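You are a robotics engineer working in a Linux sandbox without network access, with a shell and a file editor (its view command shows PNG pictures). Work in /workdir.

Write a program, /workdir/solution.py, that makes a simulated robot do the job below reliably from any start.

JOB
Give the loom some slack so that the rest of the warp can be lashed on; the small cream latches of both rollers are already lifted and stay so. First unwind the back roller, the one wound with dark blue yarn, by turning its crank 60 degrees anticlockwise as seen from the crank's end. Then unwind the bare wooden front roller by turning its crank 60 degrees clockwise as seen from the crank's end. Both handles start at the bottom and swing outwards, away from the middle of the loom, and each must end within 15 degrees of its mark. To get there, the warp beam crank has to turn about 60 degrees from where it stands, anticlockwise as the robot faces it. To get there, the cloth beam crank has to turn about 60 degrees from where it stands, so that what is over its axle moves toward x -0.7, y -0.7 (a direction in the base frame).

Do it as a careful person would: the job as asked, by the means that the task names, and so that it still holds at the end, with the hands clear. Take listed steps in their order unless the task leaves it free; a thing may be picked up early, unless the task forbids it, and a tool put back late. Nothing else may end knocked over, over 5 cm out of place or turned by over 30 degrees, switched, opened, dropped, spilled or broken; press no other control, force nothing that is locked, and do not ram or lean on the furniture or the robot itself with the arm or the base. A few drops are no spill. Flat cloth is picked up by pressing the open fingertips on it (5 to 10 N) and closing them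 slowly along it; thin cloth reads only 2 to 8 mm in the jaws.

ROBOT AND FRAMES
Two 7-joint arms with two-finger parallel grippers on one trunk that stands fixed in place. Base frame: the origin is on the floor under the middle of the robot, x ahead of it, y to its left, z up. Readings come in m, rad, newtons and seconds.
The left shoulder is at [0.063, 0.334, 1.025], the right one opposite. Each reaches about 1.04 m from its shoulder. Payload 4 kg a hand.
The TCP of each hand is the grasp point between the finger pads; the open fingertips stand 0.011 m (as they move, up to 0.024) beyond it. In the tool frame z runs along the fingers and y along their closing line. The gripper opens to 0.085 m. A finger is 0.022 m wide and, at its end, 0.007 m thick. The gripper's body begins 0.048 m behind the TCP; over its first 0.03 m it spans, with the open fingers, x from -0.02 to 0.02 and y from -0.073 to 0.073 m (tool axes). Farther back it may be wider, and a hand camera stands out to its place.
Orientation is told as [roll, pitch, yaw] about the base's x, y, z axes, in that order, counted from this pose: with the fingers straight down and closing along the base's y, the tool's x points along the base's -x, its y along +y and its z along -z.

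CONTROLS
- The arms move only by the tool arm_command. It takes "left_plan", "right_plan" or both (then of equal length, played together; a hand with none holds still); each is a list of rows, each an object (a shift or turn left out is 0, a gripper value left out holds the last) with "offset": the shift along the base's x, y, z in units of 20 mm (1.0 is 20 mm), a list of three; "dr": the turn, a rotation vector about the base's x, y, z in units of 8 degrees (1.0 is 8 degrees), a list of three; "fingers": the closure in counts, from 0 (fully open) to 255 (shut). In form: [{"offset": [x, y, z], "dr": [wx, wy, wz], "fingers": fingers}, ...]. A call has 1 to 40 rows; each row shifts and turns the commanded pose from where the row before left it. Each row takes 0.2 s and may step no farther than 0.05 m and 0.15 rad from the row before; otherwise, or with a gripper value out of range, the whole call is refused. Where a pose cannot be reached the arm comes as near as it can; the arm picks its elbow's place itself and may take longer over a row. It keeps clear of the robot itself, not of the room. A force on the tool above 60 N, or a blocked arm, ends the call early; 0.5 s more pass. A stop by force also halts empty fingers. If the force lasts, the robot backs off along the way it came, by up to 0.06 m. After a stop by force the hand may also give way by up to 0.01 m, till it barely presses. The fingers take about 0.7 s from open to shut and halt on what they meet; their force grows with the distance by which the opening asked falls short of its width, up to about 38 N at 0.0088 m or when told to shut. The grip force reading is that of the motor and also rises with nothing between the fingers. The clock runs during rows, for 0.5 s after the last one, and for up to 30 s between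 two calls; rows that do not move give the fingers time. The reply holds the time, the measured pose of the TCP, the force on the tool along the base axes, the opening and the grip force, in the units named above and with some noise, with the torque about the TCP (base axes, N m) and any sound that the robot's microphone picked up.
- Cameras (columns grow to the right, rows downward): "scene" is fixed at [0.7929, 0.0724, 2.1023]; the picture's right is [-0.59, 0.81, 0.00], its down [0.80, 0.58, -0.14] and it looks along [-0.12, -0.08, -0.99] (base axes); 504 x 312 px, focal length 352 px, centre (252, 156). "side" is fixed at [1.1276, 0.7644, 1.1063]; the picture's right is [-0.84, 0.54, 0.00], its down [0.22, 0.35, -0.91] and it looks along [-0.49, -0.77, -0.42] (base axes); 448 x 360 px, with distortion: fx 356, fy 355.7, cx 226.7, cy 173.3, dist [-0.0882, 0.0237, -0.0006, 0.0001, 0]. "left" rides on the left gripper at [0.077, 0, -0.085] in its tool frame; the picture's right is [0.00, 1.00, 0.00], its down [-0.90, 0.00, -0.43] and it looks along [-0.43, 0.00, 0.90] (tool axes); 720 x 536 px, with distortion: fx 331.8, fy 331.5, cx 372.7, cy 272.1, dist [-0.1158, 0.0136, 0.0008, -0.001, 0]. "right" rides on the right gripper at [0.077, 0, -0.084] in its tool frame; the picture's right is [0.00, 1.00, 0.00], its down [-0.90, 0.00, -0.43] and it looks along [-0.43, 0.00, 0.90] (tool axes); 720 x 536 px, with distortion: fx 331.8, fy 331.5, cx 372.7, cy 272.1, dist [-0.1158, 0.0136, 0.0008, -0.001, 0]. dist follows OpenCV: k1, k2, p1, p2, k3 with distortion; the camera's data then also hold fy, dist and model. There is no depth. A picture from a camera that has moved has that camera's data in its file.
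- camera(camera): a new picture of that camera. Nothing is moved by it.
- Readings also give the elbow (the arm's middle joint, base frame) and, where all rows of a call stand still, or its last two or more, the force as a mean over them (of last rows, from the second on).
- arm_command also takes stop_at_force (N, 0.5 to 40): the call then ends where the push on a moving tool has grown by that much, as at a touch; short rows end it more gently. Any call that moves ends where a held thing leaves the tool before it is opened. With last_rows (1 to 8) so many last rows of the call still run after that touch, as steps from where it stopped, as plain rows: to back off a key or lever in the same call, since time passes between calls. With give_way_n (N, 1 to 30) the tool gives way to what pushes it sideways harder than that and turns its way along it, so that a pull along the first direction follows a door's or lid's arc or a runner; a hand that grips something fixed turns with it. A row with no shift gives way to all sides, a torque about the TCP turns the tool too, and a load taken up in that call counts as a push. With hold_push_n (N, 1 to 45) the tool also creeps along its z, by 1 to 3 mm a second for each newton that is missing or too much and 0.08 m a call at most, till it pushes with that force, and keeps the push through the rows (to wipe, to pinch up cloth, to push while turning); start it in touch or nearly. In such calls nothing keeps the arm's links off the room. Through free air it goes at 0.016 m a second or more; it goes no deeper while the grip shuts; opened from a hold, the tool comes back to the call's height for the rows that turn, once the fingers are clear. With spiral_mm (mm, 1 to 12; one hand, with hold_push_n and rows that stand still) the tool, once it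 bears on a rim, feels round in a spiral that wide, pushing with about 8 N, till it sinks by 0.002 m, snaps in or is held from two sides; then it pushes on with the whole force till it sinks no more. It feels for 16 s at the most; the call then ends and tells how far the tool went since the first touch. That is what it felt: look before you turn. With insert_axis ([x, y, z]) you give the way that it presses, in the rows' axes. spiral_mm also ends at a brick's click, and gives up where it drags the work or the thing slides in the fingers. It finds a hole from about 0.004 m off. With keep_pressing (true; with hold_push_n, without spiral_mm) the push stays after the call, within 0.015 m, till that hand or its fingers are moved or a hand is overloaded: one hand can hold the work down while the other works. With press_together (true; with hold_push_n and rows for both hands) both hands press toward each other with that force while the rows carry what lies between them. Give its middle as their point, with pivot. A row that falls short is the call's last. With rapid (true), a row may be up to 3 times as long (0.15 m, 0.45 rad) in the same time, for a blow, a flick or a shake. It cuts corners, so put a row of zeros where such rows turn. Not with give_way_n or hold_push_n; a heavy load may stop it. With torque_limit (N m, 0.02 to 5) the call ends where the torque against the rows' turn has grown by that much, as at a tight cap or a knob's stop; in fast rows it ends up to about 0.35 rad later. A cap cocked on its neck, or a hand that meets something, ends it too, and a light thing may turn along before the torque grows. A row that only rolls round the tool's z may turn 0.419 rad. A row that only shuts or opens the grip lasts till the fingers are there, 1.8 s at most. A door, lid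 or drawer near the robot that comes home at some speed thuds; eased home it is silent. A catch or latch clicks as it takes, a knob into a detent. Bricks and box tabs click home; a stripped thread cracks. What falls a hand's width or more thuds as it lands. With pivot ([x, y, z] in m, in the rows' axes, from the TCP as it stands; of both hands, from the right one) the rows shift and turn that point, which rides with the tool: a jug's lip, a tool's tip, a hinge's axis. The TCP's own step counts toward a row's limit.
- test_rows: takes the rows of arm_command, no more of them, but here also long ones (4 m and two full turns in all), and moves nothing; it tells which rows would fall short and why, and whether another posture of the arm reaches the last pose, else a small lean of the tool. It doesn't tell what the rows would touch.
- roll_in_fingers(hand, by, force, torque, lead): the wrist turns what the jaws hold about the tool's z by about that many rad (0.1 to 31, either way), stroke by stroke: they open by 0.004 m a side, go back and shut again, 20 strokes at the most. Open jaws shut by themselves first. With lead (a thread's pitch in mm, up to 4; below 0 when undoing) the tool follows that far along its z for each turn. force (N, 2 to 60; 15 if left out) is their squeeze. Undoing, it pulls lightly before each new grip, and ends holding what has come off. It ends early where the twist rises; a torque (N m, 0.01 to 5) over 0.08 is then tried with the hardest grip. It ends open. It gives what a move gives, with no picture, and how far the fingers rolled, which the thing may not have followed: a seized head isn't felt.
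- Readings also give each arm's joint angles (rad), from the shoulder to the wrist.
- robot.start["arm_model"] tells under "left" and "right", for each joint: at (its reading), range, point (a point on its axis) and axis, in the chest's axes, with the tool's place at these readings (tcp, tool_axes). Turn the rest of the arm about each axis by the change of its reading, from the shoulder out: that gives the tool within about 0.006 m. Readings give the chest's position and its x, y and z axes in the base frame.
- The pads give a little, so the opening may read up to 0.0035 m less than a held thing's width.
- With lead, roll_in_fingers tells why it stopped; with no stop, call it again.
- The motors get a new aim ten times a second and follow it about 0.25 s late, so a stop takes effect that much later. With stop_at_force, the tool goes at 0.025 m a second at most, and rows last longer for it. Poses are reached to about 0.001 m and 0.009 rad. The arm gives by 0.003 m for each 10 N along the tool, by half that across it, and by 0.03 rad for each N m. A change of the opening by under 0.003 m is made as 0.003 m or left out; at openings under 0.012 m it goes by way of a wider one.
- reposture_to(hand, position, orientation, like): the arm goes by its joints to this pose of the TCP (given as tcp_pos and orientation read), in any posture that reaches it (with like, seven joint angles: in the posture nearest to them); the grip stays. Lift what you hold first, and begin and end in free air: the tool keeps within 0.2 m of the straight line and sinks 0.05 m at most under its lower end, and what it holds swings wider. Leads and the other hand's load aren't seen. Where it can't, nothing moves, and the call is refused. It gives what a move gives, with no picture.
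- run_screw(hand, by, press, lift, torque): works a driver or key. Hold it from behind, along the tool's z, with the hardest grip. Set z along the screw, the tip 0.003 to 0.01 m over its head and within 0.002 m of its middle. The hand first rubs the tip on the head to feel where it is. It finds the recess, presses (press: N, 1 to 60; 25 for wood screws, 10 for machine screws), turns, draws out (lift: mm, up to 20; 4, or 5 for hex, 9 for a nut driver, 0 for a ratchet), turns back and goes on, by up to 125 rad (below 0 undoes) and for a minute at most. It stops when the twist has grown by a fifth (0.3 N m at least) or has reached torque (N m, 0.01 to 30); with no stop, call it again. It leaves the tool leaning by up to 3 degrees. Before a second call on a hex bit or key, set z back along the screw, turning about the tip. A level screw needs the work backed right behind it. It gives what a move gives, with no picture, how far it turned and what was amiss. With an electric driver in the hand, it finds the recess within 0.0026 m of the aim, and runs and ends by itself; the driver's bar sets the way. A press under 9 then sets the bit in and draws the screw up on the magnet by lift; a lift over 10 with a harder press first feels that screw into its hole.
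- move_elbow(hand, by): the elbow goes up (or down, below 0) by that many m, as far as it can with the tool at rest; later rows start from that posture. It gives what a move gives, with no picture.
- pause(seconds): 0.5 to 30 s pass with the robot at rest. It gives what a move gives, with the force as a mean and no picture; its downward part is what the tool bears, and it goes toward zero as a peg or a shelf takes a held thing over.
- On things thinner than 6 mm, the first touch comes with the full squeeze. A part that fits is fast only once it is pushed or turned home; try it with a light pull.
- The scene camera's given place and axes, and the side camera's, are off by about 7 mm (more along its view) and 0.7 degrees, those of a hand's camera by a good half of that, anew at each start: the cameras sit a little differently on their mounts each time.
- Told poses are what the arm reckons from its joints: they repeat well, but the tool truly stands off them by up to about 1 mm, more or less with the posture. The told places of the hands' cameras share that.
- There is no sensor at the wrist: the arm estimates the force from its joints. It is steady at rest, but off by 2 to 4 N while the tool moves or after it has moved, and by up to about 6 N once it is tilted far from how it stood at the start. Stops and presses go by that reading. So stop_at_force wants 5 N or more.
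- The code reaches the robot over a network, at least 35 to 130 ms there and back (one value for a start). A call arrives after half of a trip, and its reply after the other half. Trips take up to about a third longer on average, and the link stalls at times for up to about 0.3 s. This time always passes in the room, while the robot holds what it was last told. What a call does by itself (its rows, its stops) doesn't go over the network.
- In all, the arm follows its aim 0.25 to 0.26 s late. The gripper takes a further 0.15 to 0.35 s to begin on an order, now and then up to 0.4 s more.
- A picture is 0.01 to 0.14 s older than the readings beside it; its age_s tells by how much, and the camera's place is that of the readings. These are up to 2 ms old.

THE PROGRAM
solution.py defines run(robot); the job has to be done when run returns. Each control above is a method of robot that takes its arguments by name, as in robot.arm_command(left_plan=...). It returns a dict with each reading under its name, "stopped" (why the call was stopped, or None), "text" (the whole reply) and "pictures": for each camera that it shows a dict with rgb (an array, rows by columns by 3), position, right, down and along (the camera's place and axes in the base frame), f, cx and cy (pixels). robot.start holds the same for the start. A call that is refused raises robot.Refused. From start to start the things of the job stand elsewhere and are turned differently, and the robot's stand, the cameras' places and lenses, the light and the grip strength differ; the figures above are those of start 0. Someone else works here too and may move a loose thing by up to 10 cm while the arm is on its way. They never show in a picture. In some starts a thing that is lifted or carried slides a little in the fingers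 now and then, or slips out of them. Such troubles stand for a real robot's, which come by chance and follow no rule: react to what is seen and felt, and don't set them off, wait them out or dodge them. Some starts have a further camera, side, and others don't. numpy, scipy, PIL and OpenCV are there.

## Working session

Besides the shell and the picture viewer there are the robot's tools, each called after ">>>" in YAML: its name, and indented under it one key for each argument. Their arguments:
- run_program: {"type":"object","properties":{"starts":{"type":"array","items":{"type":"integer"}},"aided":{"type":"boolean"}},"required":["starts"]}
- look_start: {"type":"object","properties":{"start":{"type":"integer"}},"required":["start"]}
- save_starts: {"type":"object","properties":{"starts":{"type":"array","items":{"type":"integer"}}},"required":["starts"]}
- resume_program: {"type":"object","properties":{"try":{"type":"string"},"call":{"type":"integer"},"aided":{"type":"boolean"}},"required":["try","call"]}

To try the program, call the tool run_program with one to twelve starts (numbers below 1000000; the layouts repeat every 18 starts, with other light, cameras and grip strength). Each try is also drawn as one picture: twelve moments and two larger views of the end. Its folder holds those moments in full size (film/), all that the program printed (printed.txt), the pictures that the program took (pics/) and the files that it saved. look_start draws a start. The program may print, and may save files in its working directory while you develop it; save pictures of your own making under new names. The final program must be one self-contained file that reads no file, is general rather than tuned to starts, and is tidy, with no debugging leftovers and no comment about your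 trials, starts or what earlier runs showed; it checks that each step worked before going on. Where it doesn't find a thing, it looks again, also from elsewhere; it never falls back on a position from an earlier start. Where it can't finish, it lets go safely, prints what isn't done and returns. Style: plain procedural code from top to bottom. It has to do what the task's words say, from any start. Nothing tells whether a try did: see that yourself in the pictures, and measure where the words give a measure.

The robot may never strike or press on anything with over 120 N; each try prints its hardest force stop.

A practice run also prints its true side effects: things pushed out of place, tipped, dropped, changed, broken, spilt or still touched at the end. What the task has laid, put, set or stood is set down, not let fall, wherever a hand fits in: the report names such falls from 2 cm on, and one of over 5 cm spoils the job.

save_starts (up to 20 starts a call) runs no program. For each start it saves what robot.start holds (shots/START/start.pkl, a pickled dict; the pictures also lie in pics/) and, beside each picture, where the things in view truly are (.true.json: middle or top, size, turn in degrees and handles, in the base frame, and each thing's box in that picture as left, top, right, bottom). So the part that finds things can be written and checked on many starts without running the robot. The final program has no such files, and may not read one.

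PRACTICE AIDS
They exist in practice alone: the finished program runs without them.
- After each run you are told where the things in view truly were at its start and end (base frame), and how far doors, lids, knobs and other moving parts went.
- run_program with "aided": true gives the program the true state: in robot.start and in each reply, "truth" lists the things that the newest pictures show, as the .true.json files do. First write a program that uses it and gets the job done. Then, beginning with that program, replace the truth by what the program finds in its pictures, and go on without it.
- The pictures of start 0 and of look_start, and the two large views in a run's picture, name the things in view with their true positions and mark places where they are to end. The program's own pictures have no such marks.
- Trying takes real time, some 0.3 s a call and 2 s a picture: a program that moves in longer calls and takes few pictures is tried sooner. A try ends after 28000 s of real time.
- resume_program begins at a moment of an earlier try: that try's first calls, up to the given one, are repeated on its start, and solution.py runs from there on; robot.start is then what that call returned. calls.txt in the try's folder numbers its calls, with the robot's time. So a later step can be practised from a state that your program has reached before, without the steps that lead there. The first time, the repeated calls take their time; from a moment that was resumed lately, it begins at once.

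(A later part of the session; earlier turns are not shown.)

View /workdir/m0.png

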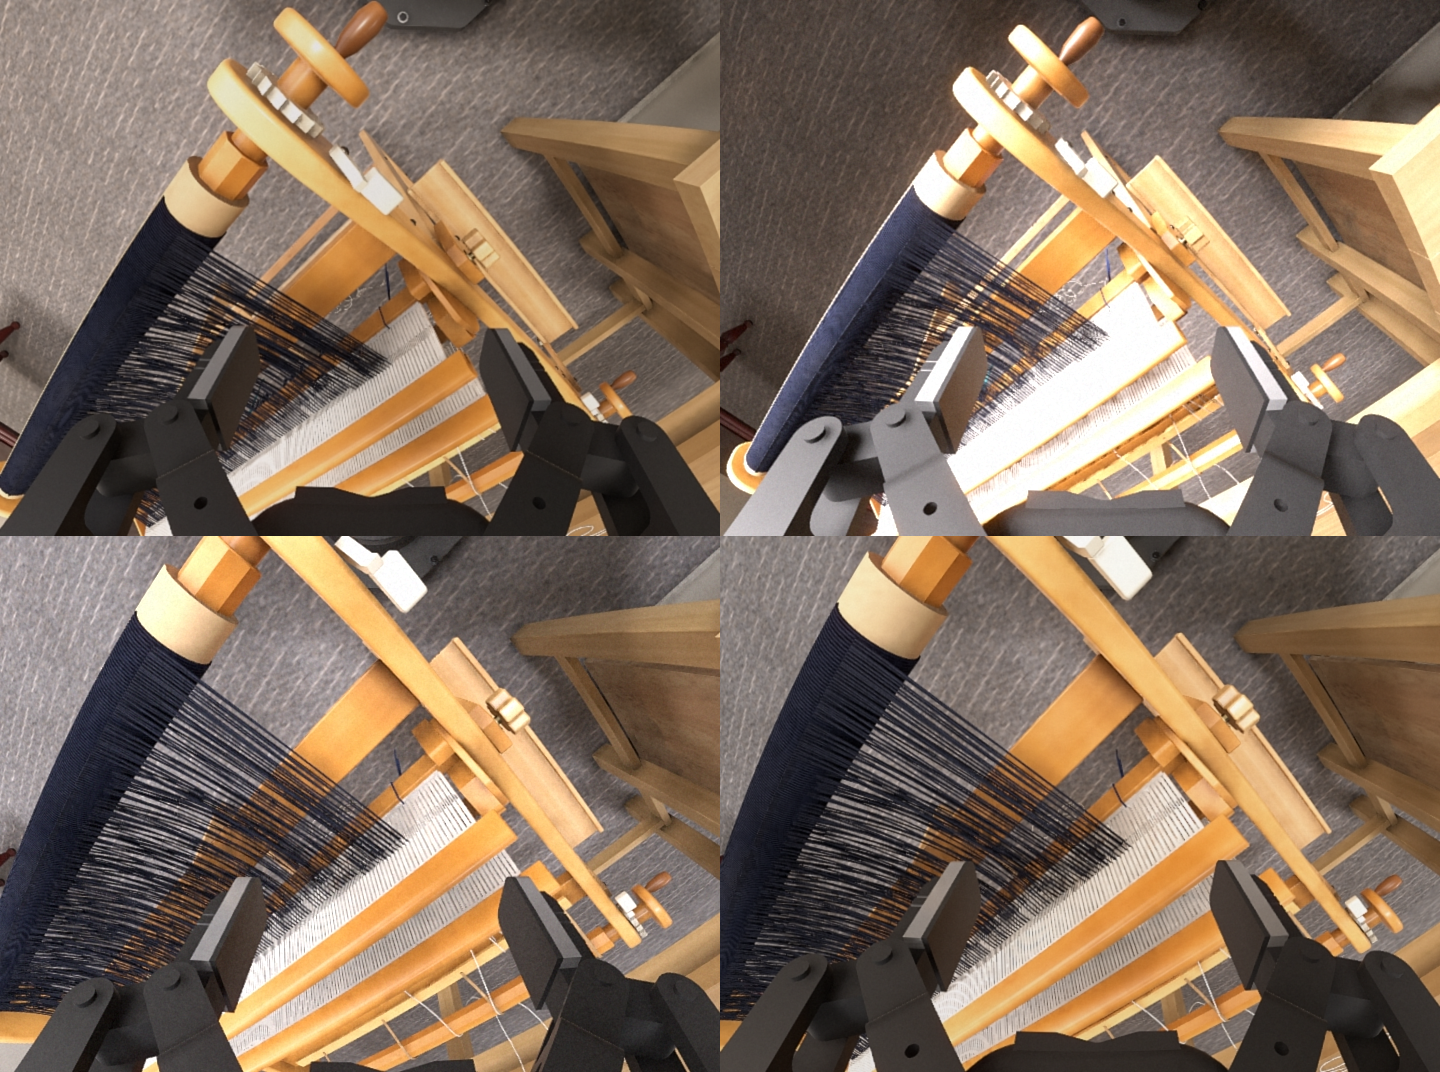

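View /workdir/m1.png

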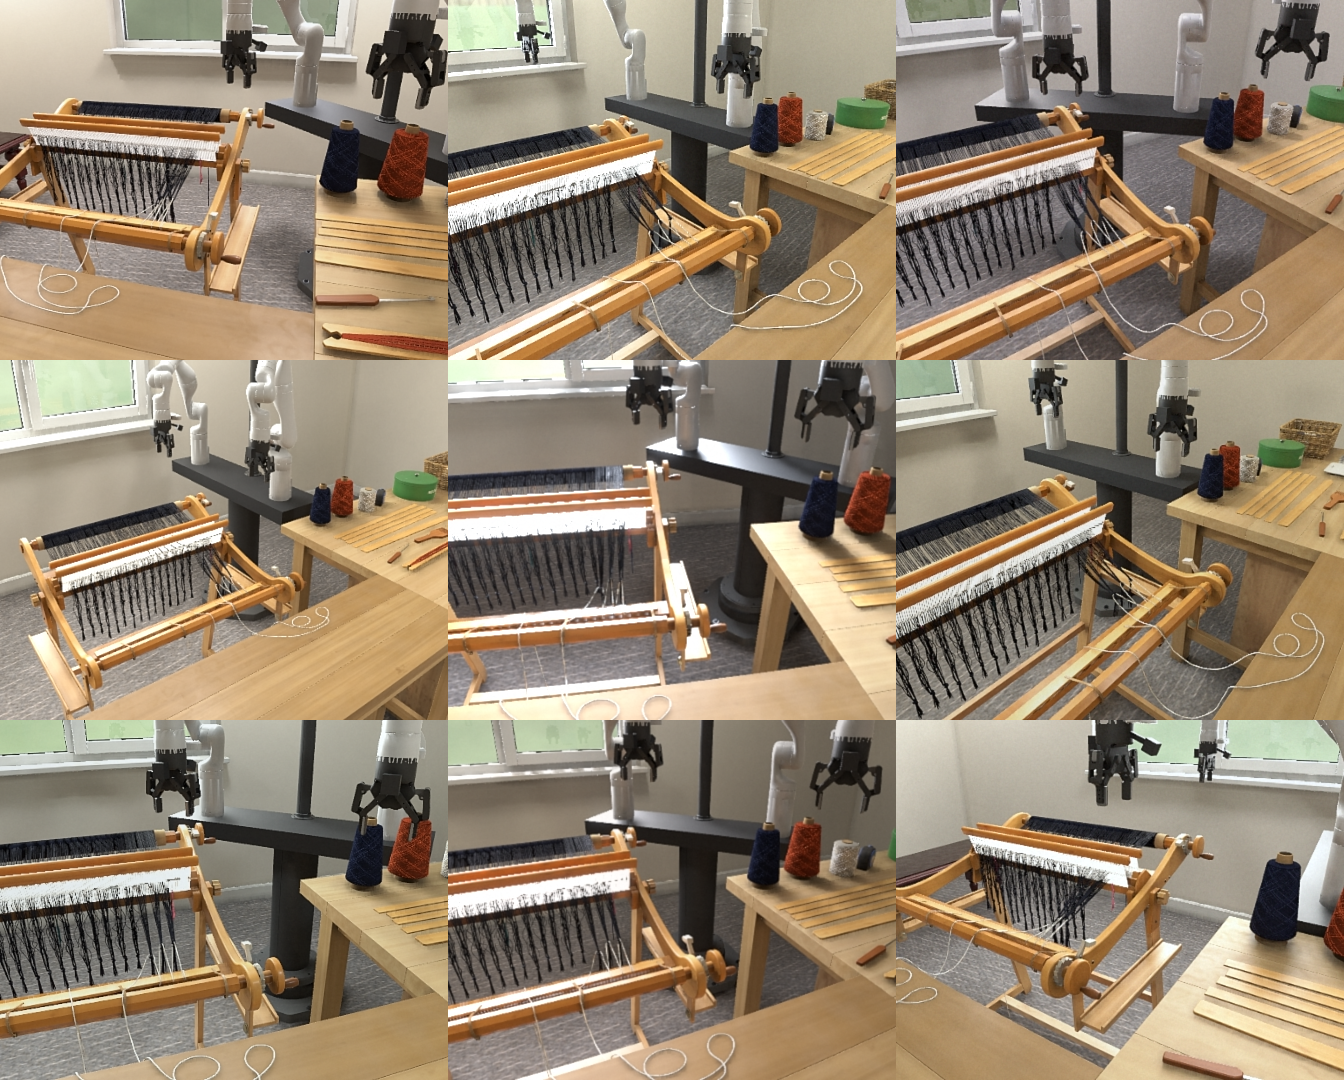

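```bash
cd /workdir; cat > head.py <<'E'
import numpy as np, pickle
from scipy.spatial.transform import Rotation as Rot
np.set_printoptions(precision=4,suppress=True,linewidth=200)
UP=np.array([0,0,1.0])
DOWN_POSE=np.diag([-1.0,1.0,-1.0])
def pose(st,hand):
    return np.array(st[hand+'_tcp_pos']),Rot.from_euler('xyz',st[hand+'_orientation']).as_matrix()@DOWN_POSE
def rows_to(p0,R0,p1,R1,step=0.04,turn=0.12,fingers=None):
    w=Rot.from_matrix(R1@R0.T).as_rotvec()
    n=max(1,int(np.ceil(max(np.linalg.norm(p1-p0)/step,np.linalg.norm(w)/turn))))
    r={'offset':list((p1-p0)/n/0.02),'dr':list(np.degrees(w)/n/8)}
    if fingers is not None: r['fingers']=fingers
    return [dict(r) for _ in range(n)]
def go(robot,st,hand,p,R,**kw):
    rows=rows_to(*pose(st,hand),p,R,**kw)
    for i in range(0,len(rows),40):
        st=robot.arm_command(**{hand+'_plan':rows[i:i+40]})
    q,Q=pose(st,hand)
    print('go',hand,p,'err',(q-p)*1000,np.degrees(Rot.from_matrix(Q@R.T).as_rotvec()),st['stopped'],'F',st[hand+'_force'],'elbow',st[hand+'_elbow'],'pics',list(st.get('pictures',{})))
    return st
def tool(u,lean,swing,yaw=0):
    v=np.cross(-UP,u)
    R=np.stack([u,v,-UP],1)
    return Rot.from_rotvec(u*np.radians(swing)).as_matrix()@Rot.from_rotvec(-v*np.radians(lean)).as_matrix()@R@Rot.from_rotvec([0,0,np.radians(yaw)]).as_matrix()
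def truth(st,name):
    return [t for t in st['truth'] if t['name']==name][0]
E
cp head.py solution.py; cat >> solution.py <<'E'
def run(robot):
    st=robot.start
    print(type(st['truth']))
    t=truth(st,'warp beam crank')
    h=np.array(t['handles'][0]); u=-np.array(t['axis'],float); u/=np.linalg.norm(u)
    v=np.cross(-UP,u)
    hand='left'
    p,R=pose(st,hand)
    st=go(robot,st,hand,np.array([p[0],p[1],1.0]),R)
    print(st['text'])
    for lean,swing,yaw,back,side in [(0,0,0,0.22,0),(0,0,0,0.12,0),(-25,0,0,0.12,0.0),(20,0,0,0.12,0),(45,0,0,0.10,0),(20,30,0,0.10,0),(20,-30,0,0.10,0),(0,0,60,0.12,0),(0,0,-60,0.12,0),(15,0,0,0.05,0)]:
        R=tool(u,lean,swing,yaw)
        st=go(robot,st,hand,h-back*R[:,2]+side*v,R)
        if hand not in st.get('pictures',{}):
            r=robot.camera(camera=hand)
    print(r['text'] if 'r' in dir() else '')
    R=tool(u,0,0)
    st=go(robot,st,hand,h+0.2*UP,R)
    print(robot.test_rows(left_plan=rows_to(*pose(st,hand),np.array([1.1,0.3,0.9]),R,step=0.1)))
E
```

```text
(no output)
```

>>> run_program:
  starts: [1]
  aided: true

```text
start 1: the program ran to its end; ended at 31 s after 23 calls; force stops 0; side effects: none; picture: runs/002_start1/film.png
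truly, at the start (base frame, m): warp beam crank middle [0.84, 0.175, 0.775], turned to -0.0 degrees (shut 0.0, open 360.0); cloth beam crank middle [0.822, 0.76, 0.665], turned to -0.0 degrees (shut 0.0, open 360.0); cone of yarn middle [0.21, 0.555, 0.805], turned -20.0 degrees; cone of yarn middle [0.07, 0.545, 0.805], turned -20.0 degrees; cloth beam pawl middle [0.491, 0.692, 0.687], turned to 100.0 degrees (shut 0.0, open 100.0); warp bundle middle [0.611, 0.391, 0.744]; warp beam pawl middle [0.491, 0.242, 0.797], turned to 100.0 degrees (shut 0.0, open 100.0); marker thread middle [0.593, 0.437, 0.678]; warp bundle middle [0.638, 0.387, 0.74]; apron tie middle [0.56, 0.738, 0.666]; warp bundle middle [0.665, 0.388, 0.731]; knot tail middle [0.622, 0.599, 0.626]; knot tail middle [0.645, 0.591, 0.628]; reel of cord middle [-0.06, 0.575, 0.77], turned 180.0 degrees; warp bundle middle [0.694, 0.358, 0.714]; warp stick middle [-0.02, 0.679, 0.721], turned -179.0 degrees
truly, at the end (base frame, m): warp beam crank middle [0.84, 0.175, 0.775], turned to -0.0 degrees (shut 0.0, open 360.0); cloth beam crank middle [0.822, 0.76, 0.665], turned to -0.0 degrees (shut 0.0, open 360.0); warp beam pawl middle [0.491, 0.242, 0.797], turned to 100.0 degrees (shut 0.0, open 100.0); warp bundle middle [0.611, 0.391, 0.744]; warp bundle middle [0.638, 0.387, 0.74]; warp bundle middle [0.665, 0.388, 0.731]; warp bundle middle [0.694, 0.358, 0.714]; marker thread middle [0.588, 0.376, 0.625]; warp bundle middle [0.725, 0.359, 0.712]; warp bundle middle [0.754, 0.359, 0.713]
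truly, parts that move: warp beam crank turns from 0 (shut) to 360 (open) degrees: -0 at the start, -0 to -0 on the way, -0 at the end; cloth beam crank turns from 0 (shut) to 360 (open) degrees: -0 at the start, -0 to -0 on the way, -0 at the end; cloth beam pawl turns from 0 (shut) to 100 (open) degrees: 100 at the start, 100 to 100 on the way, 100 at the end; warp beam pawl turns from 0 (shut) to 100 (open) degrees: 100 at the start, 100 to 100 on the way, 100 at the end
   0.      0.0037] [ 0.0001  0.1031 -0.1146] None F [0.7, -0.5, 1.0] elbow [0.3701, 0.4171, 1.296] pics []
taken
go left [0.43  0.175 0.951] err [-0.3  0.6  0.3] [-0.2292 -0.2292 -0.0005] None F [1.1, 0.6, 0.1] elbow [0.338, 0.4749, 1.306] pics []
{'stopped': None, 'text': 'left hand would fall short: row 4, 5, 6, 7 (row 4: joint 4 at its end (1 is at the shoulder); short by 0.056 m and 0.0 rad; no clear posture reaches the last pose from here)', 'left hand would fall short': 'row 4, 5, 6, 7 (row 4: joint 4 at its end (1 is at the shoulder); short by 0.056 m and 0.0 rad; no clear posture reaches the last pose from here)', 'truth': [{'name': 'warp beam crank', 'centre': [0.84, 0.175, 0.775], 'handles': [[0.43, 0.175, 0.751]], 'moves': 'turns', 'axis': [1.0, 0.0, 0.0], 'pivot': [0.85, 0.175, 0.775], 'now': -0.0, 'shut_open': [0.0, 360.0]}, {'name': 'cloth beam crank', 'centre': [0.822, 0.76, 0.665], 'handles': [[0.43, 0.76, 0.641]], 'moves': 'turns', 'axis': [-1.0, 0.0, 0.0], 'pivot': [0.85, 0.76, 0.665], 'now': -0.0, 'shut_open': [0.0, 360.0]}, {'name': 'warp beam pawl', 'centre': [0.491, 0.242, 0.797], 'handles': [[0.489, 0.256, 0.801]], 'moves': 'turns', 'axis': [-1.0, 0.0, 0.0], 'pivot': [0.494, 0.221, 0.783], 'now': 100.0, 'shut_open': [0.0, 100.0]}, {'name': 'warp bundle', 'centre': [0.611, 0.391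, 0.744], 'corners': [[0.603, 0.179, 0.8], [0.613, 0.179, 0.8], [0.622, 0.598, 0.67], [0.622, 0.598, 0.67]], 'top_z': 0.8}, {'name': 'warp bundle', 'centre': [0.638, 0.387, 0.74], 'corners': [[0.631, 0.179, 0.8], [0.641, 0.179, 0.8], [0.647, 0.591, 0.669], [0.645, 0.591, 0.664]], 'top_z': 0.8}, {'name': 'warp bundle', 'centre': [0.665, 0.388, 0.731], 'corners': [[0.659, 0.179, 0.8], [0.669, 0.179, 0.8], [0.669, 0.59, 0.645], [0.669, 0.59, 0.645]], 'top_z': 0.8}, {'name': 'warp bundle', 'centre': [0.694, 0.358, 0.714], 'corners': [[0.689, 0.179, 0.8], [0.699, 0.179, 0.8], [0.699, 0.449, 0.737], [0.688, 0.445, 0.568]], 'top_z': 0.8}, {'name': 'marker thread', 'centre': [0.588, 0.376, 0.625], 'corners': [[0.588, 0.376, 0.689], [0.588, 0.378, 0.713], [0.588, 0.378, 0.713], [0.588, 0.376, 0.585]], 'top_z': 0.718}, {'name': 'warp bundle', 'centre': [0.725, 0.359, 0.712], 'corners': [[0.719, 0.179, 0.8], [0.729, 0.179, 0.8], [0.73, 0.449, 0.735], [0.721, 0.446, 0.56]], 'top_z': 0.8}, {'name': 'warp bundle', 'centre': [0.754, 0.359, 0.713], 'corners': [[0.75, 0.179, 0.8], [0.76, 0.179, 0.8], [0.76, 0.448, 0.735], [0.749, 0.445, 0.566]], 'top_z': 0.8}], 'pictures': {}}
```

```bash
cd /workdir; cut -c1-260 runs/002_start1/printed.txt | head -50; ls runs/002_start1 runs/002_start1/pics; cut -c1-150 runs/002_start1/calls.txt | head; python3 - <<'E'
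from PIL import Image
import glob
fs=sorted(glob.glob('runs/002_start1/pics/*left.png'))
print(fs)
fs=fs[-10:]
W=Image.new('RGB',(480*4,357*3))
for j,f in enumerate(fs):
    W.paste(Image.open(f).resize((480,357)),((j%4)*480,(j//4)*357))
W.save('m0.png')
E
```

```text
<class 'list'>
go left [0.3494 0.5395 1.    ] err [-0.3 -0.3  0.4] [ 0.1141 -0.2294  0.0002] None F [-1.1, -0.2, -0.6] elbow [0.1302, 0.3531, 1.4391] pics []
time: 1.0
left_tcp_pos: [0.3491, 0.5392, 1.0004]
left_orientation: [0.002, -0.004, -0.002]
left_force: [-1.1, -0.2, -0.6]
left_moment: [-0.02, -0.18, -0.08]
left_grip_width: 0.0851
left_finger_force: 0.1
left_joint angles: [-0.241, 0.168, 0.459, 1.843, -0.082, 1.147, -2.412]
left_elbow: [0.1302, 0.3531, 1.4391]
right_tcp_pos: [0.5202, -0.4492, 0.9531]
right_orientation: [-0.002, -0.004, 0.001]
right_force: [1.4, -1.9, -0.1]
right_moment: [0.22, 0.21, 0.02]
right_grip_width: 0.0851
right_finger_force: 0.0
right_joint angles: [0.264, 0.562, 0.827, 1.571, -0.435, 1.199, -2.492]
right_elbow: [0.2818, -0.2781, 1.378]
left joints allow a turn about the tool's z of: [5.585, -0.698]
chest position: [0.0001, 0.0001, 1.0247]
chest axes: [[1.0, 0.0, 0.0], [0.0, 1.0, 0.0], [0.0, 0.0, 1.0]]
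go left [0.43  0.175 0.971] err [ 0.1  1.8 -0.1] [0. 0. 0.] None F [0.0, 0.3, 0.9] elbow [0.1401, 0.1591, 1.4009] pics []
go left [0.43  0.175 0.871] err [ 0.4 -2.3  0. ] [0. 0. 0.] None F [-0.7, -1.4, 1.6] elbow [0.1791, 0.0971, 1.3541] pics []
go left [0.4807 0.175  0.8598] err [-0.0142  0.2    -0.1569] [-0.1035  0.2675 -0.0659] None F [-1.3, -1.2, -0.5] elbow [0.3298, 0.106, 1.2579] pics []
go left [0.389  0.175  0.8638] err [0.0424 0.4    0.5369] [-0.1612 -0.2256  0.0555] None F [-0.6, -2.1, 0.6] elbow [0.0811, 0.1231, 1.391] pics []
go left [0.3593 0.175  0.8217] err [21.5107  1.3    30.5893] [ 0.     18.0137  0.    ] None F [-1.0, -2.4, -0.1] elbow [0.129, 0.206, 1.4211] pics []
go left [0.3958 0.222  0.8324] err [ -5.698  -23.5846  10.7202] [14.9592 -2.9466  0.7856] None F [-1.5, -2.3, 0.5] elbow [0.3282, 0.5421, 1.27] pics []
go left [0.3958 0.128  0.8324] err [-0.398  -0.6154  0.0202] [ 0.057  -0.3182  0.2653] None F [0.2, -0.7, -0.2] elbow [0.391, 0.2209, 1.2609] pics []
go left [0.43  0.175 0.871] err [0.9 0.7 0.8] [-0.1139  0.1989 -0.3898] None F [-1.1, -2.0, -1.3] elbow [0.4009, 0.487, 1.2141] pics []
go left [0.43  0.175 0.871] err [-1.1  0.3  0.2] [0.1428 0.2484 0.2179] None F [-0.3, -0.2, 0.4] elbow [0.334, 0.4358, 1.3259] pics []
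go left [0.4171 0.175  0.7993] err [-0.059   0.      0.0037] [ 0.0001  0.1031 -0.1146] None F [0.7, -0.5, 1.0] elbow [0.3701, 0.4171, 1.296] pics []
taken
go left [0.43  0.175 0.951] err [-0.3  0.6  0.3] [-0.2292 -0.2292 -0.0005] None F [1.1, 0.6, 0.1] elbow [0.338, 0.4749, 1.306] pics []
{'stopped': None, 'text': 'left hand would fall short: row 4, 5, 6, 7 (row 4: joint 4 at its end (1 is at the shoulder); short by 0.056 m and 0.0 rad; no clear posture reaches the last pose from here)', 'left hand would fall short': 'row 4, 5, 6, 7 (row 4: joi
runs/002_start1:
calls.txt
film
film.png
pics
printed.txt
solution.py

runs/002_start1/pics:
000_left.json
000_left.png
000_right.json
000_right.png
000_scene.json
000_scene.png
000_side.json
000_side.png
003_left.json
003_left.png
006_left.json
006_left.png
008_left.json
008_left.png
010_left.json
010_left.png
013_left.json
013_left.png
016_left.json
016_left.png
018_left.json
018_left.png
020_left.json
020_left.png
023_left.json
023_left.png
025_left.json
025_left.png
1 1.0 s arm_command
2 4.8 s arm_command
3 4.8 s camera
4 6.8 s arm_command
5 6.9 s camera
6 8.3 s arm_command
7 8.3 s camera
8 10.3 s arm_command
9 10.4 s camera
10 12.9 s arm_command
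['runs/002_start1/pics/000_left.png', 'runs/002_start1/pics/003_left.png', 'runs/002_start1/pics/006_left.png', 'runs/002_start1/pics/008_left.png', 'runs/002_start1/pics/010_left.png', 'runs/002_start1/pics/013_left.png', 'runs/002_start1/pics/016_left.png', 'runs/002_start1/pics/018_left.png', 'runs/002_start1/pics/020_left.png', 'runs/002_start1/pics/023_left.png', 'runs/002_start1/pics/025_left.png']
```

View /workdir/m0.png

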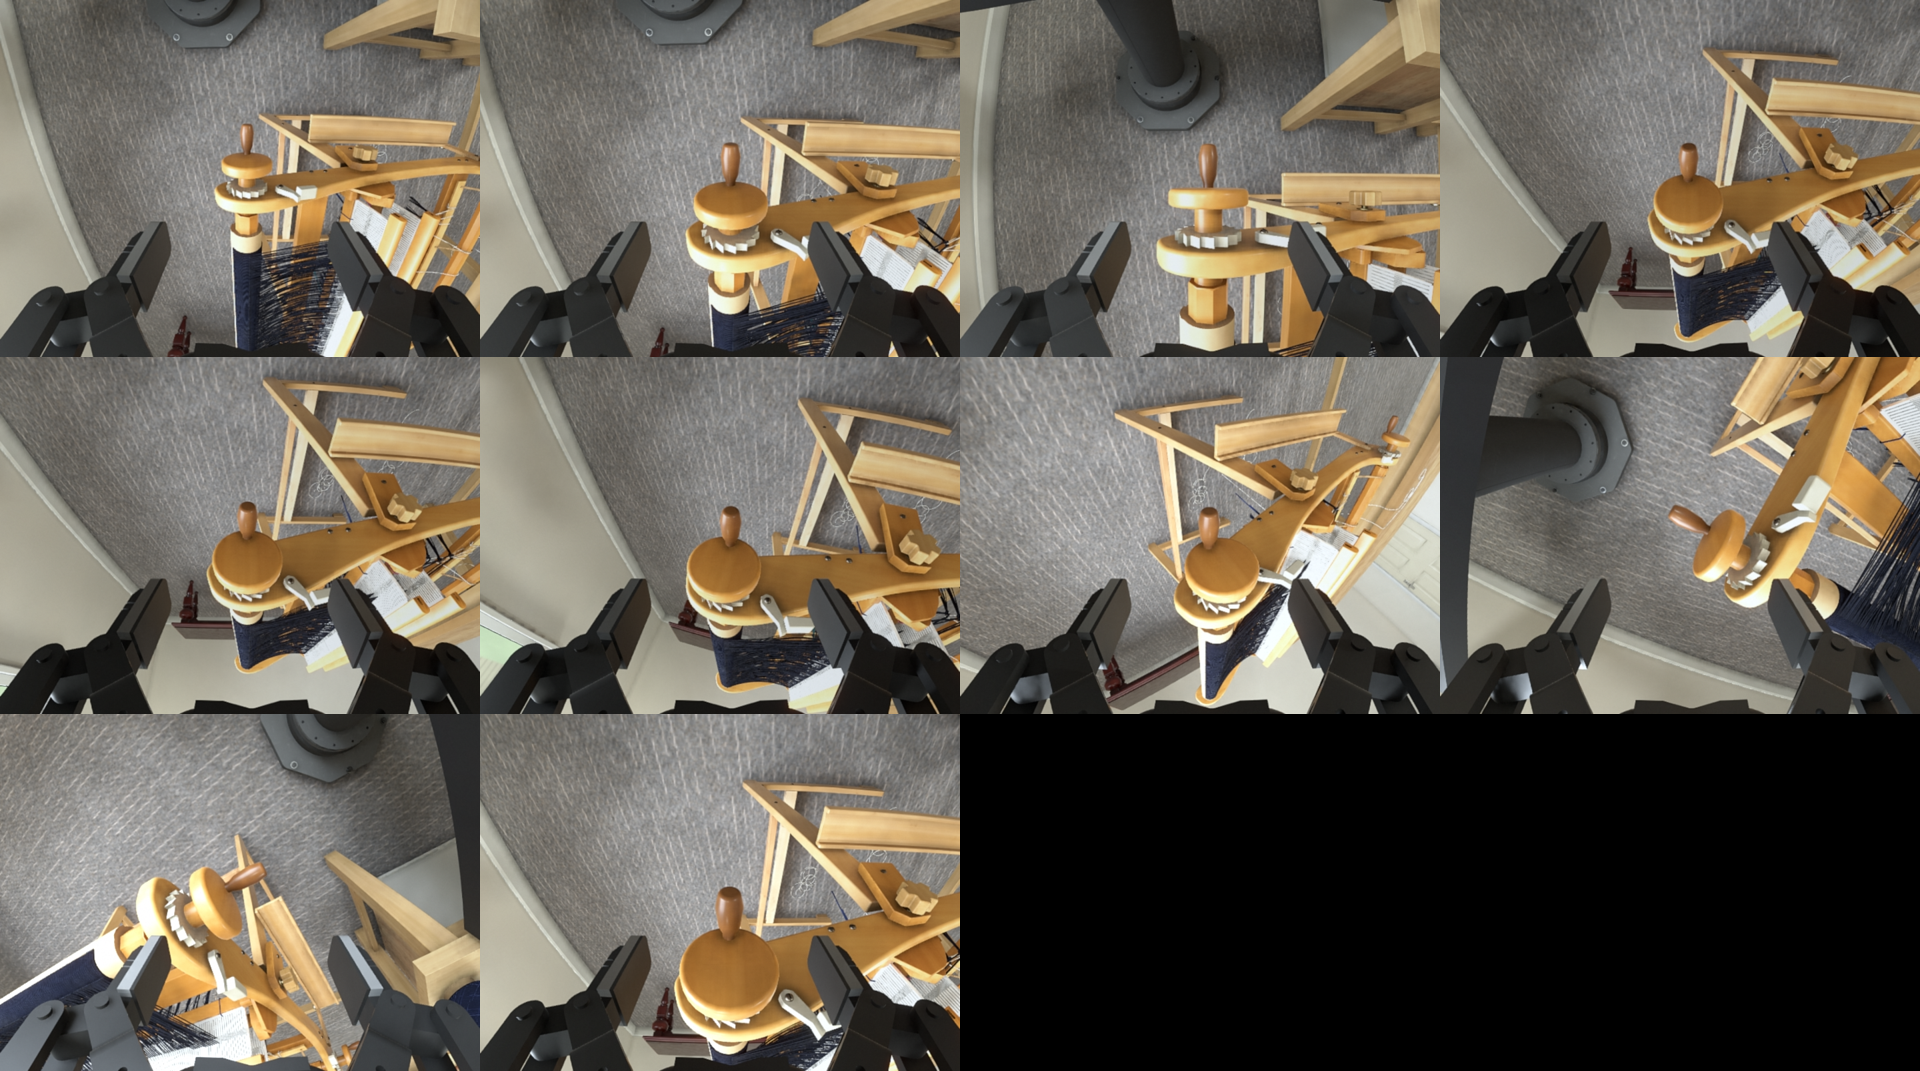

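```bash
cd /workdir; cat > vis.py <<'E'
import numpy as np, cv2, json, glob, pickle
from PIL import Image
from scipy.spatial.transform import Rotation as Rot
np.set_printoptions(precision=4,suppress=True,linewidth=200)
def load(f):
    c=json.load(open(f[:-4]+'.json'))
    c={k:(np.array(v,float) if isinstance(v,list) else v) for k,v in c.items()}
    c['rgb']=np.array(Image.open(f).convert('RGB'))
    return c
def project(c,P):
    A=np.stack([c['right'],c['down'],c['along']])
    q=(np.asarray(P)-c['position'])@A.T
    x=q[...,0]/q[...,2];y=q[...,1]/q[...,2]
    k1,k2,p1,p2,k3=c.get('dist',np.zeros(5))
    r=x*x+y*y;g=1+r*(k1+r*(k2+r*k3))
    xd=x*g+2*p1*x*y+p2*(r+2*x*x);yd=y*g+p1*(r+2*y*y)+2*p2*x*y
    return np.stack([c['cx']+c['f']*xd,c['cy']+c.get('fy',c['f'])*yd],-1)
def ortho(c,o,ex,ey,w,h,res):
    X,Y=np.meshgrid((np.arange(w)-w/2)*res,(np.arange(h)-h/2)*res)
    uv=project(c,o+X[...,None]*ex+Y[...,None]*ey).astype(np.float32)
    return cv2.remap(c['rgb'],uv[...,0],uv[...,1],cv2.INTER_CUBIC)
E
python3 - <<'E'
from vis import *
c=load('runs/002_start1/pics/008_left.png')
print(c['position'],c['along'])
out=[]
for z in (0.751,0.775):
    im=ortho(c,np.array([0.47,0.175,z]),np.array([0,1.,0]),np.array([1.,0,0]),800,1000,0.0002).copy()
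    for k in range(0,1000,50):
        cv2.line(im,(0,k),(800,k),(0,255,255),1) ; cv2.putText(im,'%.0f'%((0.47+(k-500)*0.0002)*1000),(0,k),0,0.5,(255,0,0),1)
    for k in range(0,800,50):
        cv2.line(im,(k,0),(k,1000),(0,255,255),1)
    out.append(im)
Image.fromarray(np.hstack(out)).save('m0.png')
E
```

```text
[0.447  0.1761 0.9689] [ 0.0051 -0.0003 -1.    ]
```

View /workdir/m0.png

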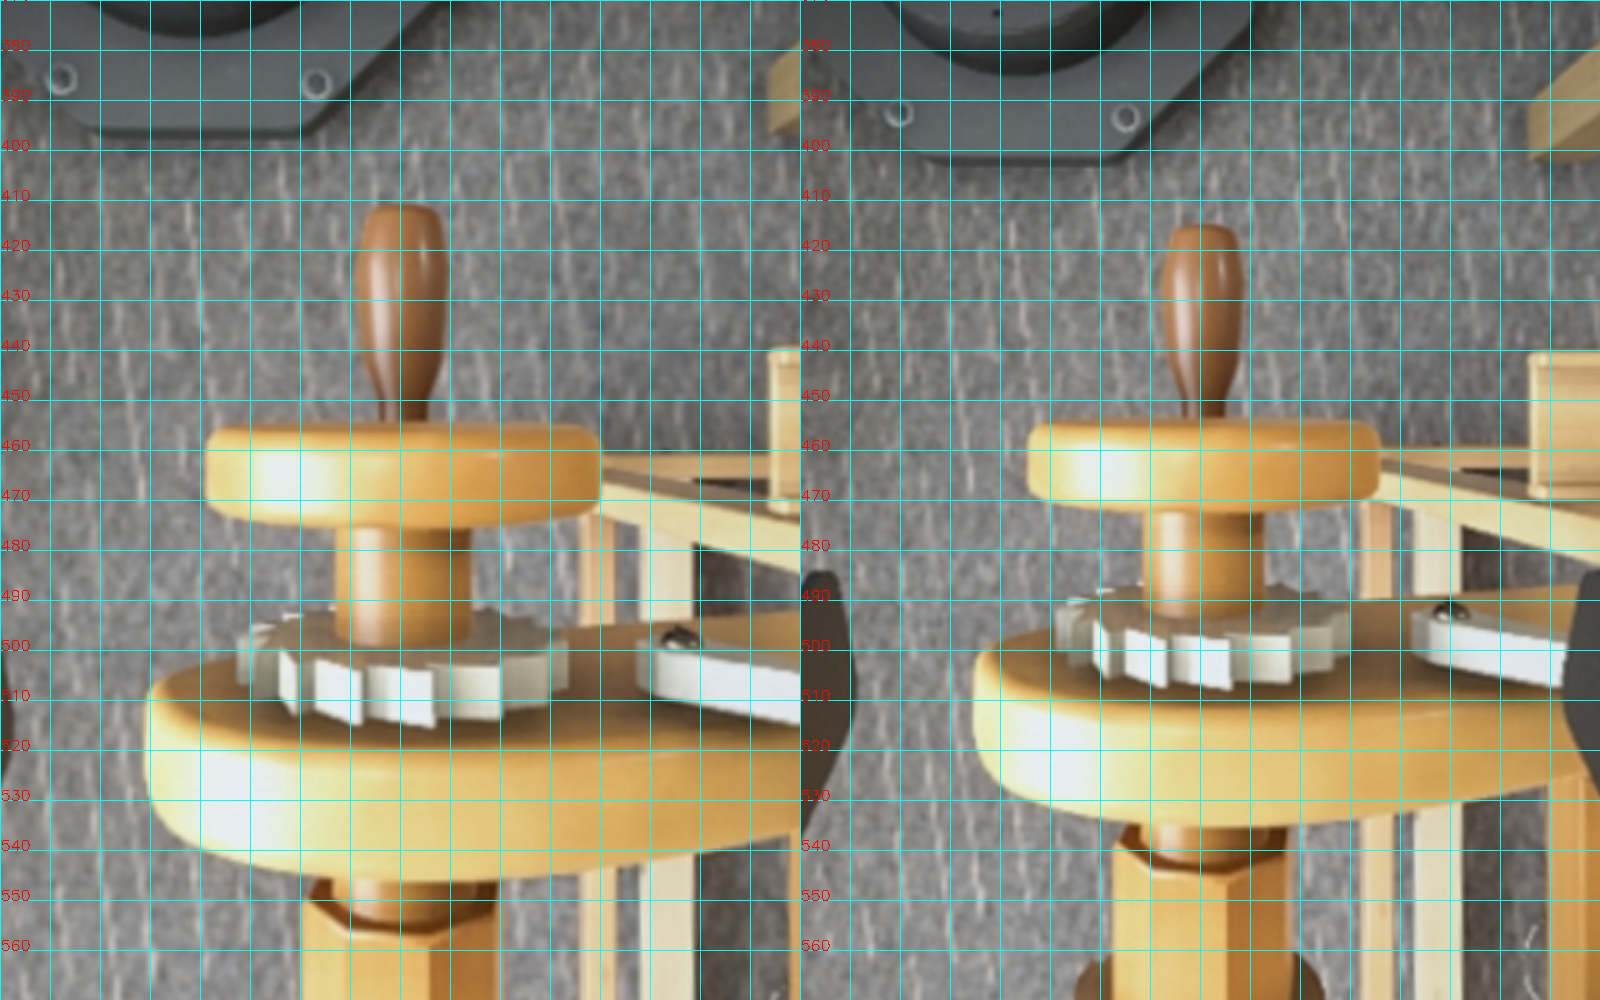

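```bash
cd /workdir; cp head.py solution.py; cat >> solution.py <<'E'
def settle(robot,hand,n=2,**k):
    return robot.arm_command(**{hand+'_plan':[dict(k) for _ in range(n)]})
def run(robot):
    st=robot.start
    for hand in ('left','right'):
        p,R=pose(st,hand)
        st=go(robot,st,hand,np.array([p[0],p[1],1.02]),R)
    st=robot.camera(camera='scene')
    T={n:truth(robot.start,n) for n in ('warp beam crank','cloth beam crank')}
    u=-np.array(T['warp beam crank']['axis'],float); u/=np.linalg.norm(u)
    v=np.cross(-UP,u)
    st=settle(robot,'left')
    for name,sg in (('warp beam crank',1),('cloth beam crank',-1)):
        h=np.array(T[name]['handles'][0])+0.002*u; ax=h+0.024*UP
        hand='left' if h[1]>0.1 else 'right'
        rigid = sg==1
        s0=-20*sg if rigid else 25*sg
        R=tool(u,12,s0)
        st=go(robot,st,hand,np.array([h[0],h[1],1.0]),tool(u,12,0)); st=settle(robot,hand)
        st=go(robot,st,hand,h-0.1*R[:,2],R,fingers=110); st=settle(robot,hand)
        robot.camera(camera=hand)
        st=go(robot,st,hand,h,R,step=0.015); st=settle(robot,hand)
        robot.camera(camera=hand)
        st=settle(robot,hand,5,fingers=215)
        def show(tag):
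            p,Q=pose(st,hand); d=p-ax; F=np.array(st[hand+'_force'])
            print(tag,'tcp ang %.1f r %.1f u %.1f'%(np.degrees(np.arctan2(d@v,-d[2])),1000*np.hypot(d@v,d[2]),1000*d@u),'F uvz',np.array([F@u,F@v,F[2]]).round(1),'M',np.dot(st[hand+'_moment'],u).round(2),'w',st[hand+'_grip_width'],st[hand+'_finger_force'],'true',truth(st,name)['now'],st['stopped'])
        show('grip')
        p=h;a=0
        for k in range(6):
            rows=[]
            for j in range(3):
                a+=10/3
                Q=Rot.from_rotvec(u*np.radians(a*sg)).as_matrix()
                q=ax+Q@(h-ax)
                rows.append({'offset':list((q-p)/0.02),'dr':list(u*sg*10/3/8*rigid)}); p=q
            st=robot.arm_command(**{hand+'_plan':rows+[{},{}]}); show('cmd %.0f'%a)
        robot.camera(camera=hand)
        st=settle(robot,hand,5,fingers=110); show('open')
        p,R=pose(st,hand)
        st=go(robot,st,hand,p-0.1*R[:,2],R,step=0.02); show('out')
        robot.camera(camera=hand)
        for sw in (0,25*sg):
            R=tool(u,-10,sw)
            st=go(robot,st,hand,ax-0.12*R[:,2],R); robot.camera(camera=hand)
        st=go(robot,st,hand,np.array([h[0],h[1],1.0]),tool(u,12,0)); st=robot.pause(seconds=5); show('later')
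E
```

```text
(no output)
```

>>> run_program:
  starts: [1,9]
  aided: true

```text
start 1: the program ran to its end; ended at 82 s after 54 calls; force stops 0; side effects: none; picture: runs/003_start1/film.png
truly, at the start (base frame, m): warp beam crank middle [0.84, 0.175, 0.775], turned to -0.0 degrees (shut 0.0, open 360.0); cloth beam crank middle [0.822, 0.76, 0.665], turned to -0.0 degrees (shut 0.0, open 360.0); cone of yarn middle [0.21, 0.555, 0.805], turned -20.0 degrees; cone of yarn middle [0.07, 0.545, 0.805], turned -20.0 degrees; cloth beam pawl middle [0.491, 0.692, 0.687], turned to 100.0 degrees (shut 0.0, open 100.0); warp bundle middle [0.611, 0.391, 0.744]; warp beam pawl middle [0.491, 0.242, 0.797], turned to 100.0 degrees (shut 0.0, open 100.0); marker thread middle [0.593, 0.437, 0.678]; warp bundle middle [0.638, 0.387, 0.74]; apron tie middle [0.56, 0.738, 0.666]; warp bundle middle [0.665, 0.388, 0.731]; knot tail middle [0.622, 0.599, 0.626]; knot tail middle [0.645, 0.591, 0.628]; reel of cord middle [-0.06, 0.575, 0.77], turned 180.0 degrees; warp bundle middle [0.694, 0.358, 0.714]; warp stick middle [-0.02, 0.679, 0.721], turned -179.0 degrees
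truly, at the end (base frame, m): warp beam crank middle [0.84, 0.175, 0.775], turned to -60.2 degrees (shut 0.0, open 360.0); cloth beam crank middle [0.822, 0.76, 0.665], turned to -42.2 degrees (shut 0.0, open 360.0); cloth beam pawl middle [0.491, 0.692, 0.687], turned to 100.0 degrees (shut 0.0, open 100.0); apron tie middle [0.57, 0.738, 0.668]; cone of yarn middle [0.21, 0.555, 0.805], turned -20.0 degrees; threading hook middle [0.169, 0.91, 0.724], turned -168.0 degrees; apron tie middle [0.729, 0.739, 0.668]
truly, parts that move: warp beam crank turns from 0 (shut) to 360 (open) degrees: -0 at the start, -60.2 to -0 on the way, -60.2 at the end; cloth beam crank turns from 0 (shut) to 360 (open) degrees: -0 at the start, -42.2 to -0 on the way, -42.2 at the end; cloth beam pawl turns from 0 (shut) to 100 (open) degrees: 100 at the start, 100 to 100 on the way, 100 at the end; warp beam pawl turns from 0 (shut) to 100 (open) degrees: 100 at the start, 100 to 100 on the way, 100 at the end
0 true -60.2 None
go left [0.4488 0.175  0.8932] err [-0.3378 -1.5    -0.0769] [ 0.5644 -0.0873  0.0155] None F [-0.4, -0.1, 0.7] elbow [0.238, -0.0001, 1.2149] pics []
go left [0.4488 0.2249 0.8821] err [0.2622 0.9563 0.5953] [-0.5605 -0.0742 -0.1197] None F [0.3, -0.2, 1.1] elbow [0.334, 0.1118, 1.2581] pics []
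go left [0.428 0.175 1.   ] err [-0.1 -0.1 -0.5] [ 0.     -0.0894  0.0573] None F [-0.4, -0.1, -0.7] elbow [0.1131, -0.012, 1.265] pics []
later tcp ang 180.0 r 224.5 u 0.1 F uvz [ 0.3 -0.1 -0.7] M 0.12 w 0.0488 0.1 true -60.2 None
go left [0.428 0.76  1.   ] err [-0.4  1.3 -1.6] [-0.1683  0.1396  0.0791] None F [-0.9, -3.7, 0.8] elbow [0.344, 0.4491, 1.3119] pics []
go left [0.4072 0.7187 0.7297] err [-0.2088 -0.2617  1.2497] [-0.1824 -0.2389  0.1172] None F [0.1, -0.3, -1.1] elbow [0.447, 0.3579, 1.1891] pics []
go left [0.428 0.76  0.641] err [-0.1 -0.8 -0.1] [ 0.1741 -0.0404  0.1824] None F [-0.2, -1.6, -0.5] elbow [0.4691, 0.3981, 1.099] pics []
grip tcp ang -1.9 r 23.6 u -0.7 F uvz [-2.1 -0.7 -0.8] M -0.11 w 0.0185 25.9 true -0.0 None
cmd 10 tcp ang -1.2 r 23.7 u -0.7 F uvz [-0.2 -8.5  1.3] M -0.23 w 0.0185 25.8 true -0.5 None
cmd 20 tcp ang 6.3 r 24.7 u -1.0 F uvz [-0.6 -9.  -2.3] M -0.34 w 0.0185 26.1 true -7.2 None
cmd 30 tcp ang 14.3 r 25.9 u -1.0 F uvz [-2.6 -9.3 -5.3] M -0.53 w 0.0182 25.7 true -14.8 None
cmd 40 tcp ang 18.6 r 26.1 u -0.8 F uvz [ -3.3 -10.4  -8.9] M -0.56 w 0.0185 26.3 true -19.5 None
cmd 50 tcp ang 33.4 r 24.7 u -0.8 F uvz [-1.5 -6.4 -8.6] M -0.35 w 0.0182 25.9 true -35.1 None
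cmd 60 tcp ang 40.5 r 23.5 u -0.6 F uvz [-2.2 -6.5 -9.3] M -0.31 w 0.0185 26.0 true -41.7 None
open tcp ang 40.8 r 23.4 u -0.7 F uvz [-0.2 -1.3 -1.2] M -0.14 w 0.0488 0.1 true -42.2 None
go left [0.4086 0.7339 0.7361] err [-0.3129  4.4591  6.0972] [ 0.1818 -0.4773  0.0419] None F [-1.1, -0.8, -1.7] elbow [0.441, 0.3721, 1.1981] pics []
out tcp ang -164.4 r 80.2 u 19.7 F uvz [ 1.1 -0.8 -1.7] M -0.07 w 0.0488 0.1 true -42.2 None
go left [0.4488 0.76   0.7832] err [-0.0378  0.1     0.5231] [-0.0006  0.3705  0.1719] None F [-0.9, -1.5, 0.2] elbow [0.441, 0.4579, 1.1489] pics []
go left [0.4488 0.7101 0.7721] err [-0.4378  0.1437 -1.2047] [ 0.     -0.1744 -0.1344] None F [0.7, -0.4, -0.6] elbow [0.466, 0.279, 1.125] pics []
go left [0.428 0.76  1.   ] err [ 0.6 -0.1  1.3] [-0.112   0.0826 -0.1956] None F [1.0, -1.8, 0.2] elbow [0.3462, 0.4471, 1.31] pics []
later tcp ang -180.0 r 335.3 u 0.3 F uvz [ 0.  -1.3  0.3] M -0.2 w 0.0488 0.2 true -42.2 None

start 9: the program ran to its end; ended at 79 s after 54 calls; force stops 0; side effects: none; picture: runs/003_start9/film.png
truly, at the start (base frame, m): warp beam crank middle [0.682, -0.364, 0.775], turned to -0.0 degrees (shut 0.0, open 360.0); cloth beam crank middle [1.083, 0.062, 0.665], turned to -0.0 degrees (shut 0.0, open 360.0); warp beam pawl middle [0.483, -0.07, 0.797], turned to 100.0 degrees (shut 0.0, open 100.0); cone of yarn middle [0.398, 0.443, 0.805], turned -65.0 degrees; cone of yarn middle [0.504, 0.351, 0.805], turned -65.0 degrees; warp stick middle [0.429, 0.602, 0.721], turned 136.0 degrees; warp stick middle [0.443, 0.632, 0.721], turned 135.0 degrees; warp stick middle [0.469, 0.65, 0.721], turned 135.0 degrees; reel of cord middle [0.327, 0.556, 0.77], turned 135.0 degrees; warp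 stick middle [0.495, 0.668, 0.721], turned 135.0 degrees; pick-up stick middle [0.538, 0.704, 0.722], turned 133.0 degrees; warp bundle middle [0.673, -0.049, 0.744]; warp bundle middle [0.69, -0.071, 0.74]; threading hook middle [0.726, 0.631, 0.724], turned 147.0 degrees; warp bundle middle [0.71, -0.09, 0.731]; weaving comb middle [0.562, 0.787, 0.725], turned 128.0 degrees
truly, at the end (base frame, m): warp beam crank middle [0.682, -0.364, 0.775], turned to -60.4 degrees (shut 0.0, open 360.0); cloth beam crank middle [1.083, 0.062, 0.665], turned to -34.9 degrees (shut 0.0, open 360.0); warp beam pawl middle [0.483, -0.07, 0.797], turned to 100.0 degrees (shut 0.0, open 100.0); cloth beam pawl middle [0.802, 0.249, 0.687], turned to 100.0 degrees (shut 0.0, open 100.0); apron tie middle [0.888, 0.226, 0.668]; cone of yarn middle [0.504, 0.351, 0.805], turned -65.0 degrees; threading hook middle [0.726, 0.631, 0.724], turned 147.0 degrees; warp bundle middle [0.68, -0.041, 0.72]; warp bundle middle [0.698, -0.062, 0.72]; apron tie middle [1.003, 0.113, 0.668]; warp bundle middle [0.718, -0.083, 0.715]; warp bundle middle [0.711, -0.129, 0.702]; marker thread middle [0.693, -0.004, 0.678]
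truly, parts that move: warp beam crank turns from 0 (shut) to 360 (open) degrees: -0 at the start, -60.4 to -0 on the way, -60.4 at the end; cloth beam crank turns from 0 (shut) to 360 (open) degrees: -0 at the start, -34.9 to 1.7 on the way, -34.9 at the end; warp beam pawl turns from 0 (shut) to 100 (open) degrees: 100 at the start, 100 to 100 on the way, 100 at the end; cloth beam pawl turns from 0 (shut) to 100 (open) degrees: 100 at the start, 100 to 100 on the way, 100 at the end
3  0.8932] err [1.3797 0.7203 0.4231] [-0.3451 -0.3463  0.1947] None F [-0.5, -0.4, 0.3] elbow [0.2789, -0.317, 1.3839] pics []
go right [ 0.4406 -0.052   0.8821] err [-0.2359 -0.0952 -0.4047] [ 0.2108  0.0152 -0.1475] None F [-0.2, -1.5, -0.1] elbow [0.3771, -0.2171, 1.278] pics []
go right [ 0.3906 -0.0726  1.    ] err [-0.5858 -0.9142  0.1   ] [-0.0206  0.1376 -0.2874] None F [-2.5, 1.2, 0.5] elbow [0.1901, -0.2741, 1.4209] pics []
later tcp ang -179.8 r 225.0 u -0.5 F uvz [ 2.4 -0.6  0. ] M -0.15 w 0.0489 0.1 true -60.4 None
go left [0.8046 0.3404 1.    ] err [-21.6858  12.3858   0.7   ] [0.3281 0.5127 3.4946] None F [0.5, 0.0, 1.9] elbow [0.445, 0.368, 1.191] pics []
go left [0.7607 0.3259 0.7297] err [-0.5536  1.0148 -0.0503] [ 0.058  -0.1087 -0.264 ] None F [0.9, 0.3, 0.6] elbow [0.4089, 0.1952, 1.217] pics []
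go left [0.8046 0.3404 0.641 ] err [-0.4858 -0.0142 -0.2   ] [0.0301 0.0146 0.2301] None F [-0.5, 0.5, 3.4] elbow [0.4501, 0.209, 1.125] pics []
grip tcp ang -0.5 r 23.7 u -0.4 F uvz [ 1.2 -0.2  2.8] M 0.24 w 0.0179 23.8 true 1.7 None
cmd 10 tcp ang -0.2 r 23.8 u -0.4 F uvz [ 3.2 -6.6  4.8] M 0.06 w 0.0179 24.0 true 1.5 None
cmd 20 tcp ang 5.0 r 24.4 u -0.4 F uvz [ 3.  -7.4  3.5] M 0.04 w 0.0185 23.7 true -3.3 None
cmd 30 tcp ang 14.6 r 26.1 u -0.2 F uvz [ 2.  -5.4  0. ] M 0.03 w 0.0185 23.4 true -12.5 None
cmd 40 tcp ang 17.4 r 26.5 u -0.4 F uvz [ 1.3 -6.7 -2.3] M -0.04 w 0.0179 23.9 true -15.1 None
cmd 50 tcp ang 20.1 r 26.9 u -0.4 F uvz [ 0.7 -7.4 -5.5] M -0.07 w 0.0179 23.2 true -18.0 None
cmd 60 tcp ang 35.3 r 24.9 u -0.4 F uvz [-0.2 -5.6 -6.6] M -0.29 w 0.0179 23.0 true -34.8 None
open tcp ang 35.1 r 24.8 u -0.4 F uvz [ 0.9 -1.1  0.8] M -0.09 w 0.0489 0.1 true -34.9 None
go left [0.7717 0.3356 0.7337] err [3.3671 4.8512 7.7269] [ 0.1293 -0.3325  0.0636] None F [-0.8, -0.4, 1.2] elbow [0.413, 0.201, 1.2131] pics []
out tcp ang -164.8 r 79.2 u 20.9 F uvz [ 0.3 -0.8  1.2] M -0.01 w 0.0489 0.0 true -34.9 None
go left [0.8193 0.3257 0.7832] err [-12.8203   4.2203 -12.0769] [ 0.873  -9.6632 -0.9925] None F [0.2, 0.8, -0.2] elbow [0.4792, 0.307, 1.061] pics []
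go left [0.784  0.2904 0.7721] err [0.1952 1.7359 1.2953] [-0.2197  0.1114 -0.133 ] None F [-1.0, -0.4, 0.0] elbow [0.427, 0.1541, 1.13] pics []
go left [0.8046 0.3404 1.    ] err [ -4.1858  -8.2142 -29.3   ] [ 4.3463 -0.6823  0.2921] None F [1.8, -0.2, 0.0] elbow [0.453, 0.3469, 1.173] pics []
later tcp ang -178.4 r 305.7 u -2.8 F uvz [-1.4  1.1  0. ] M 0.22 w 0.0489 0.1 true -34.9 None
```

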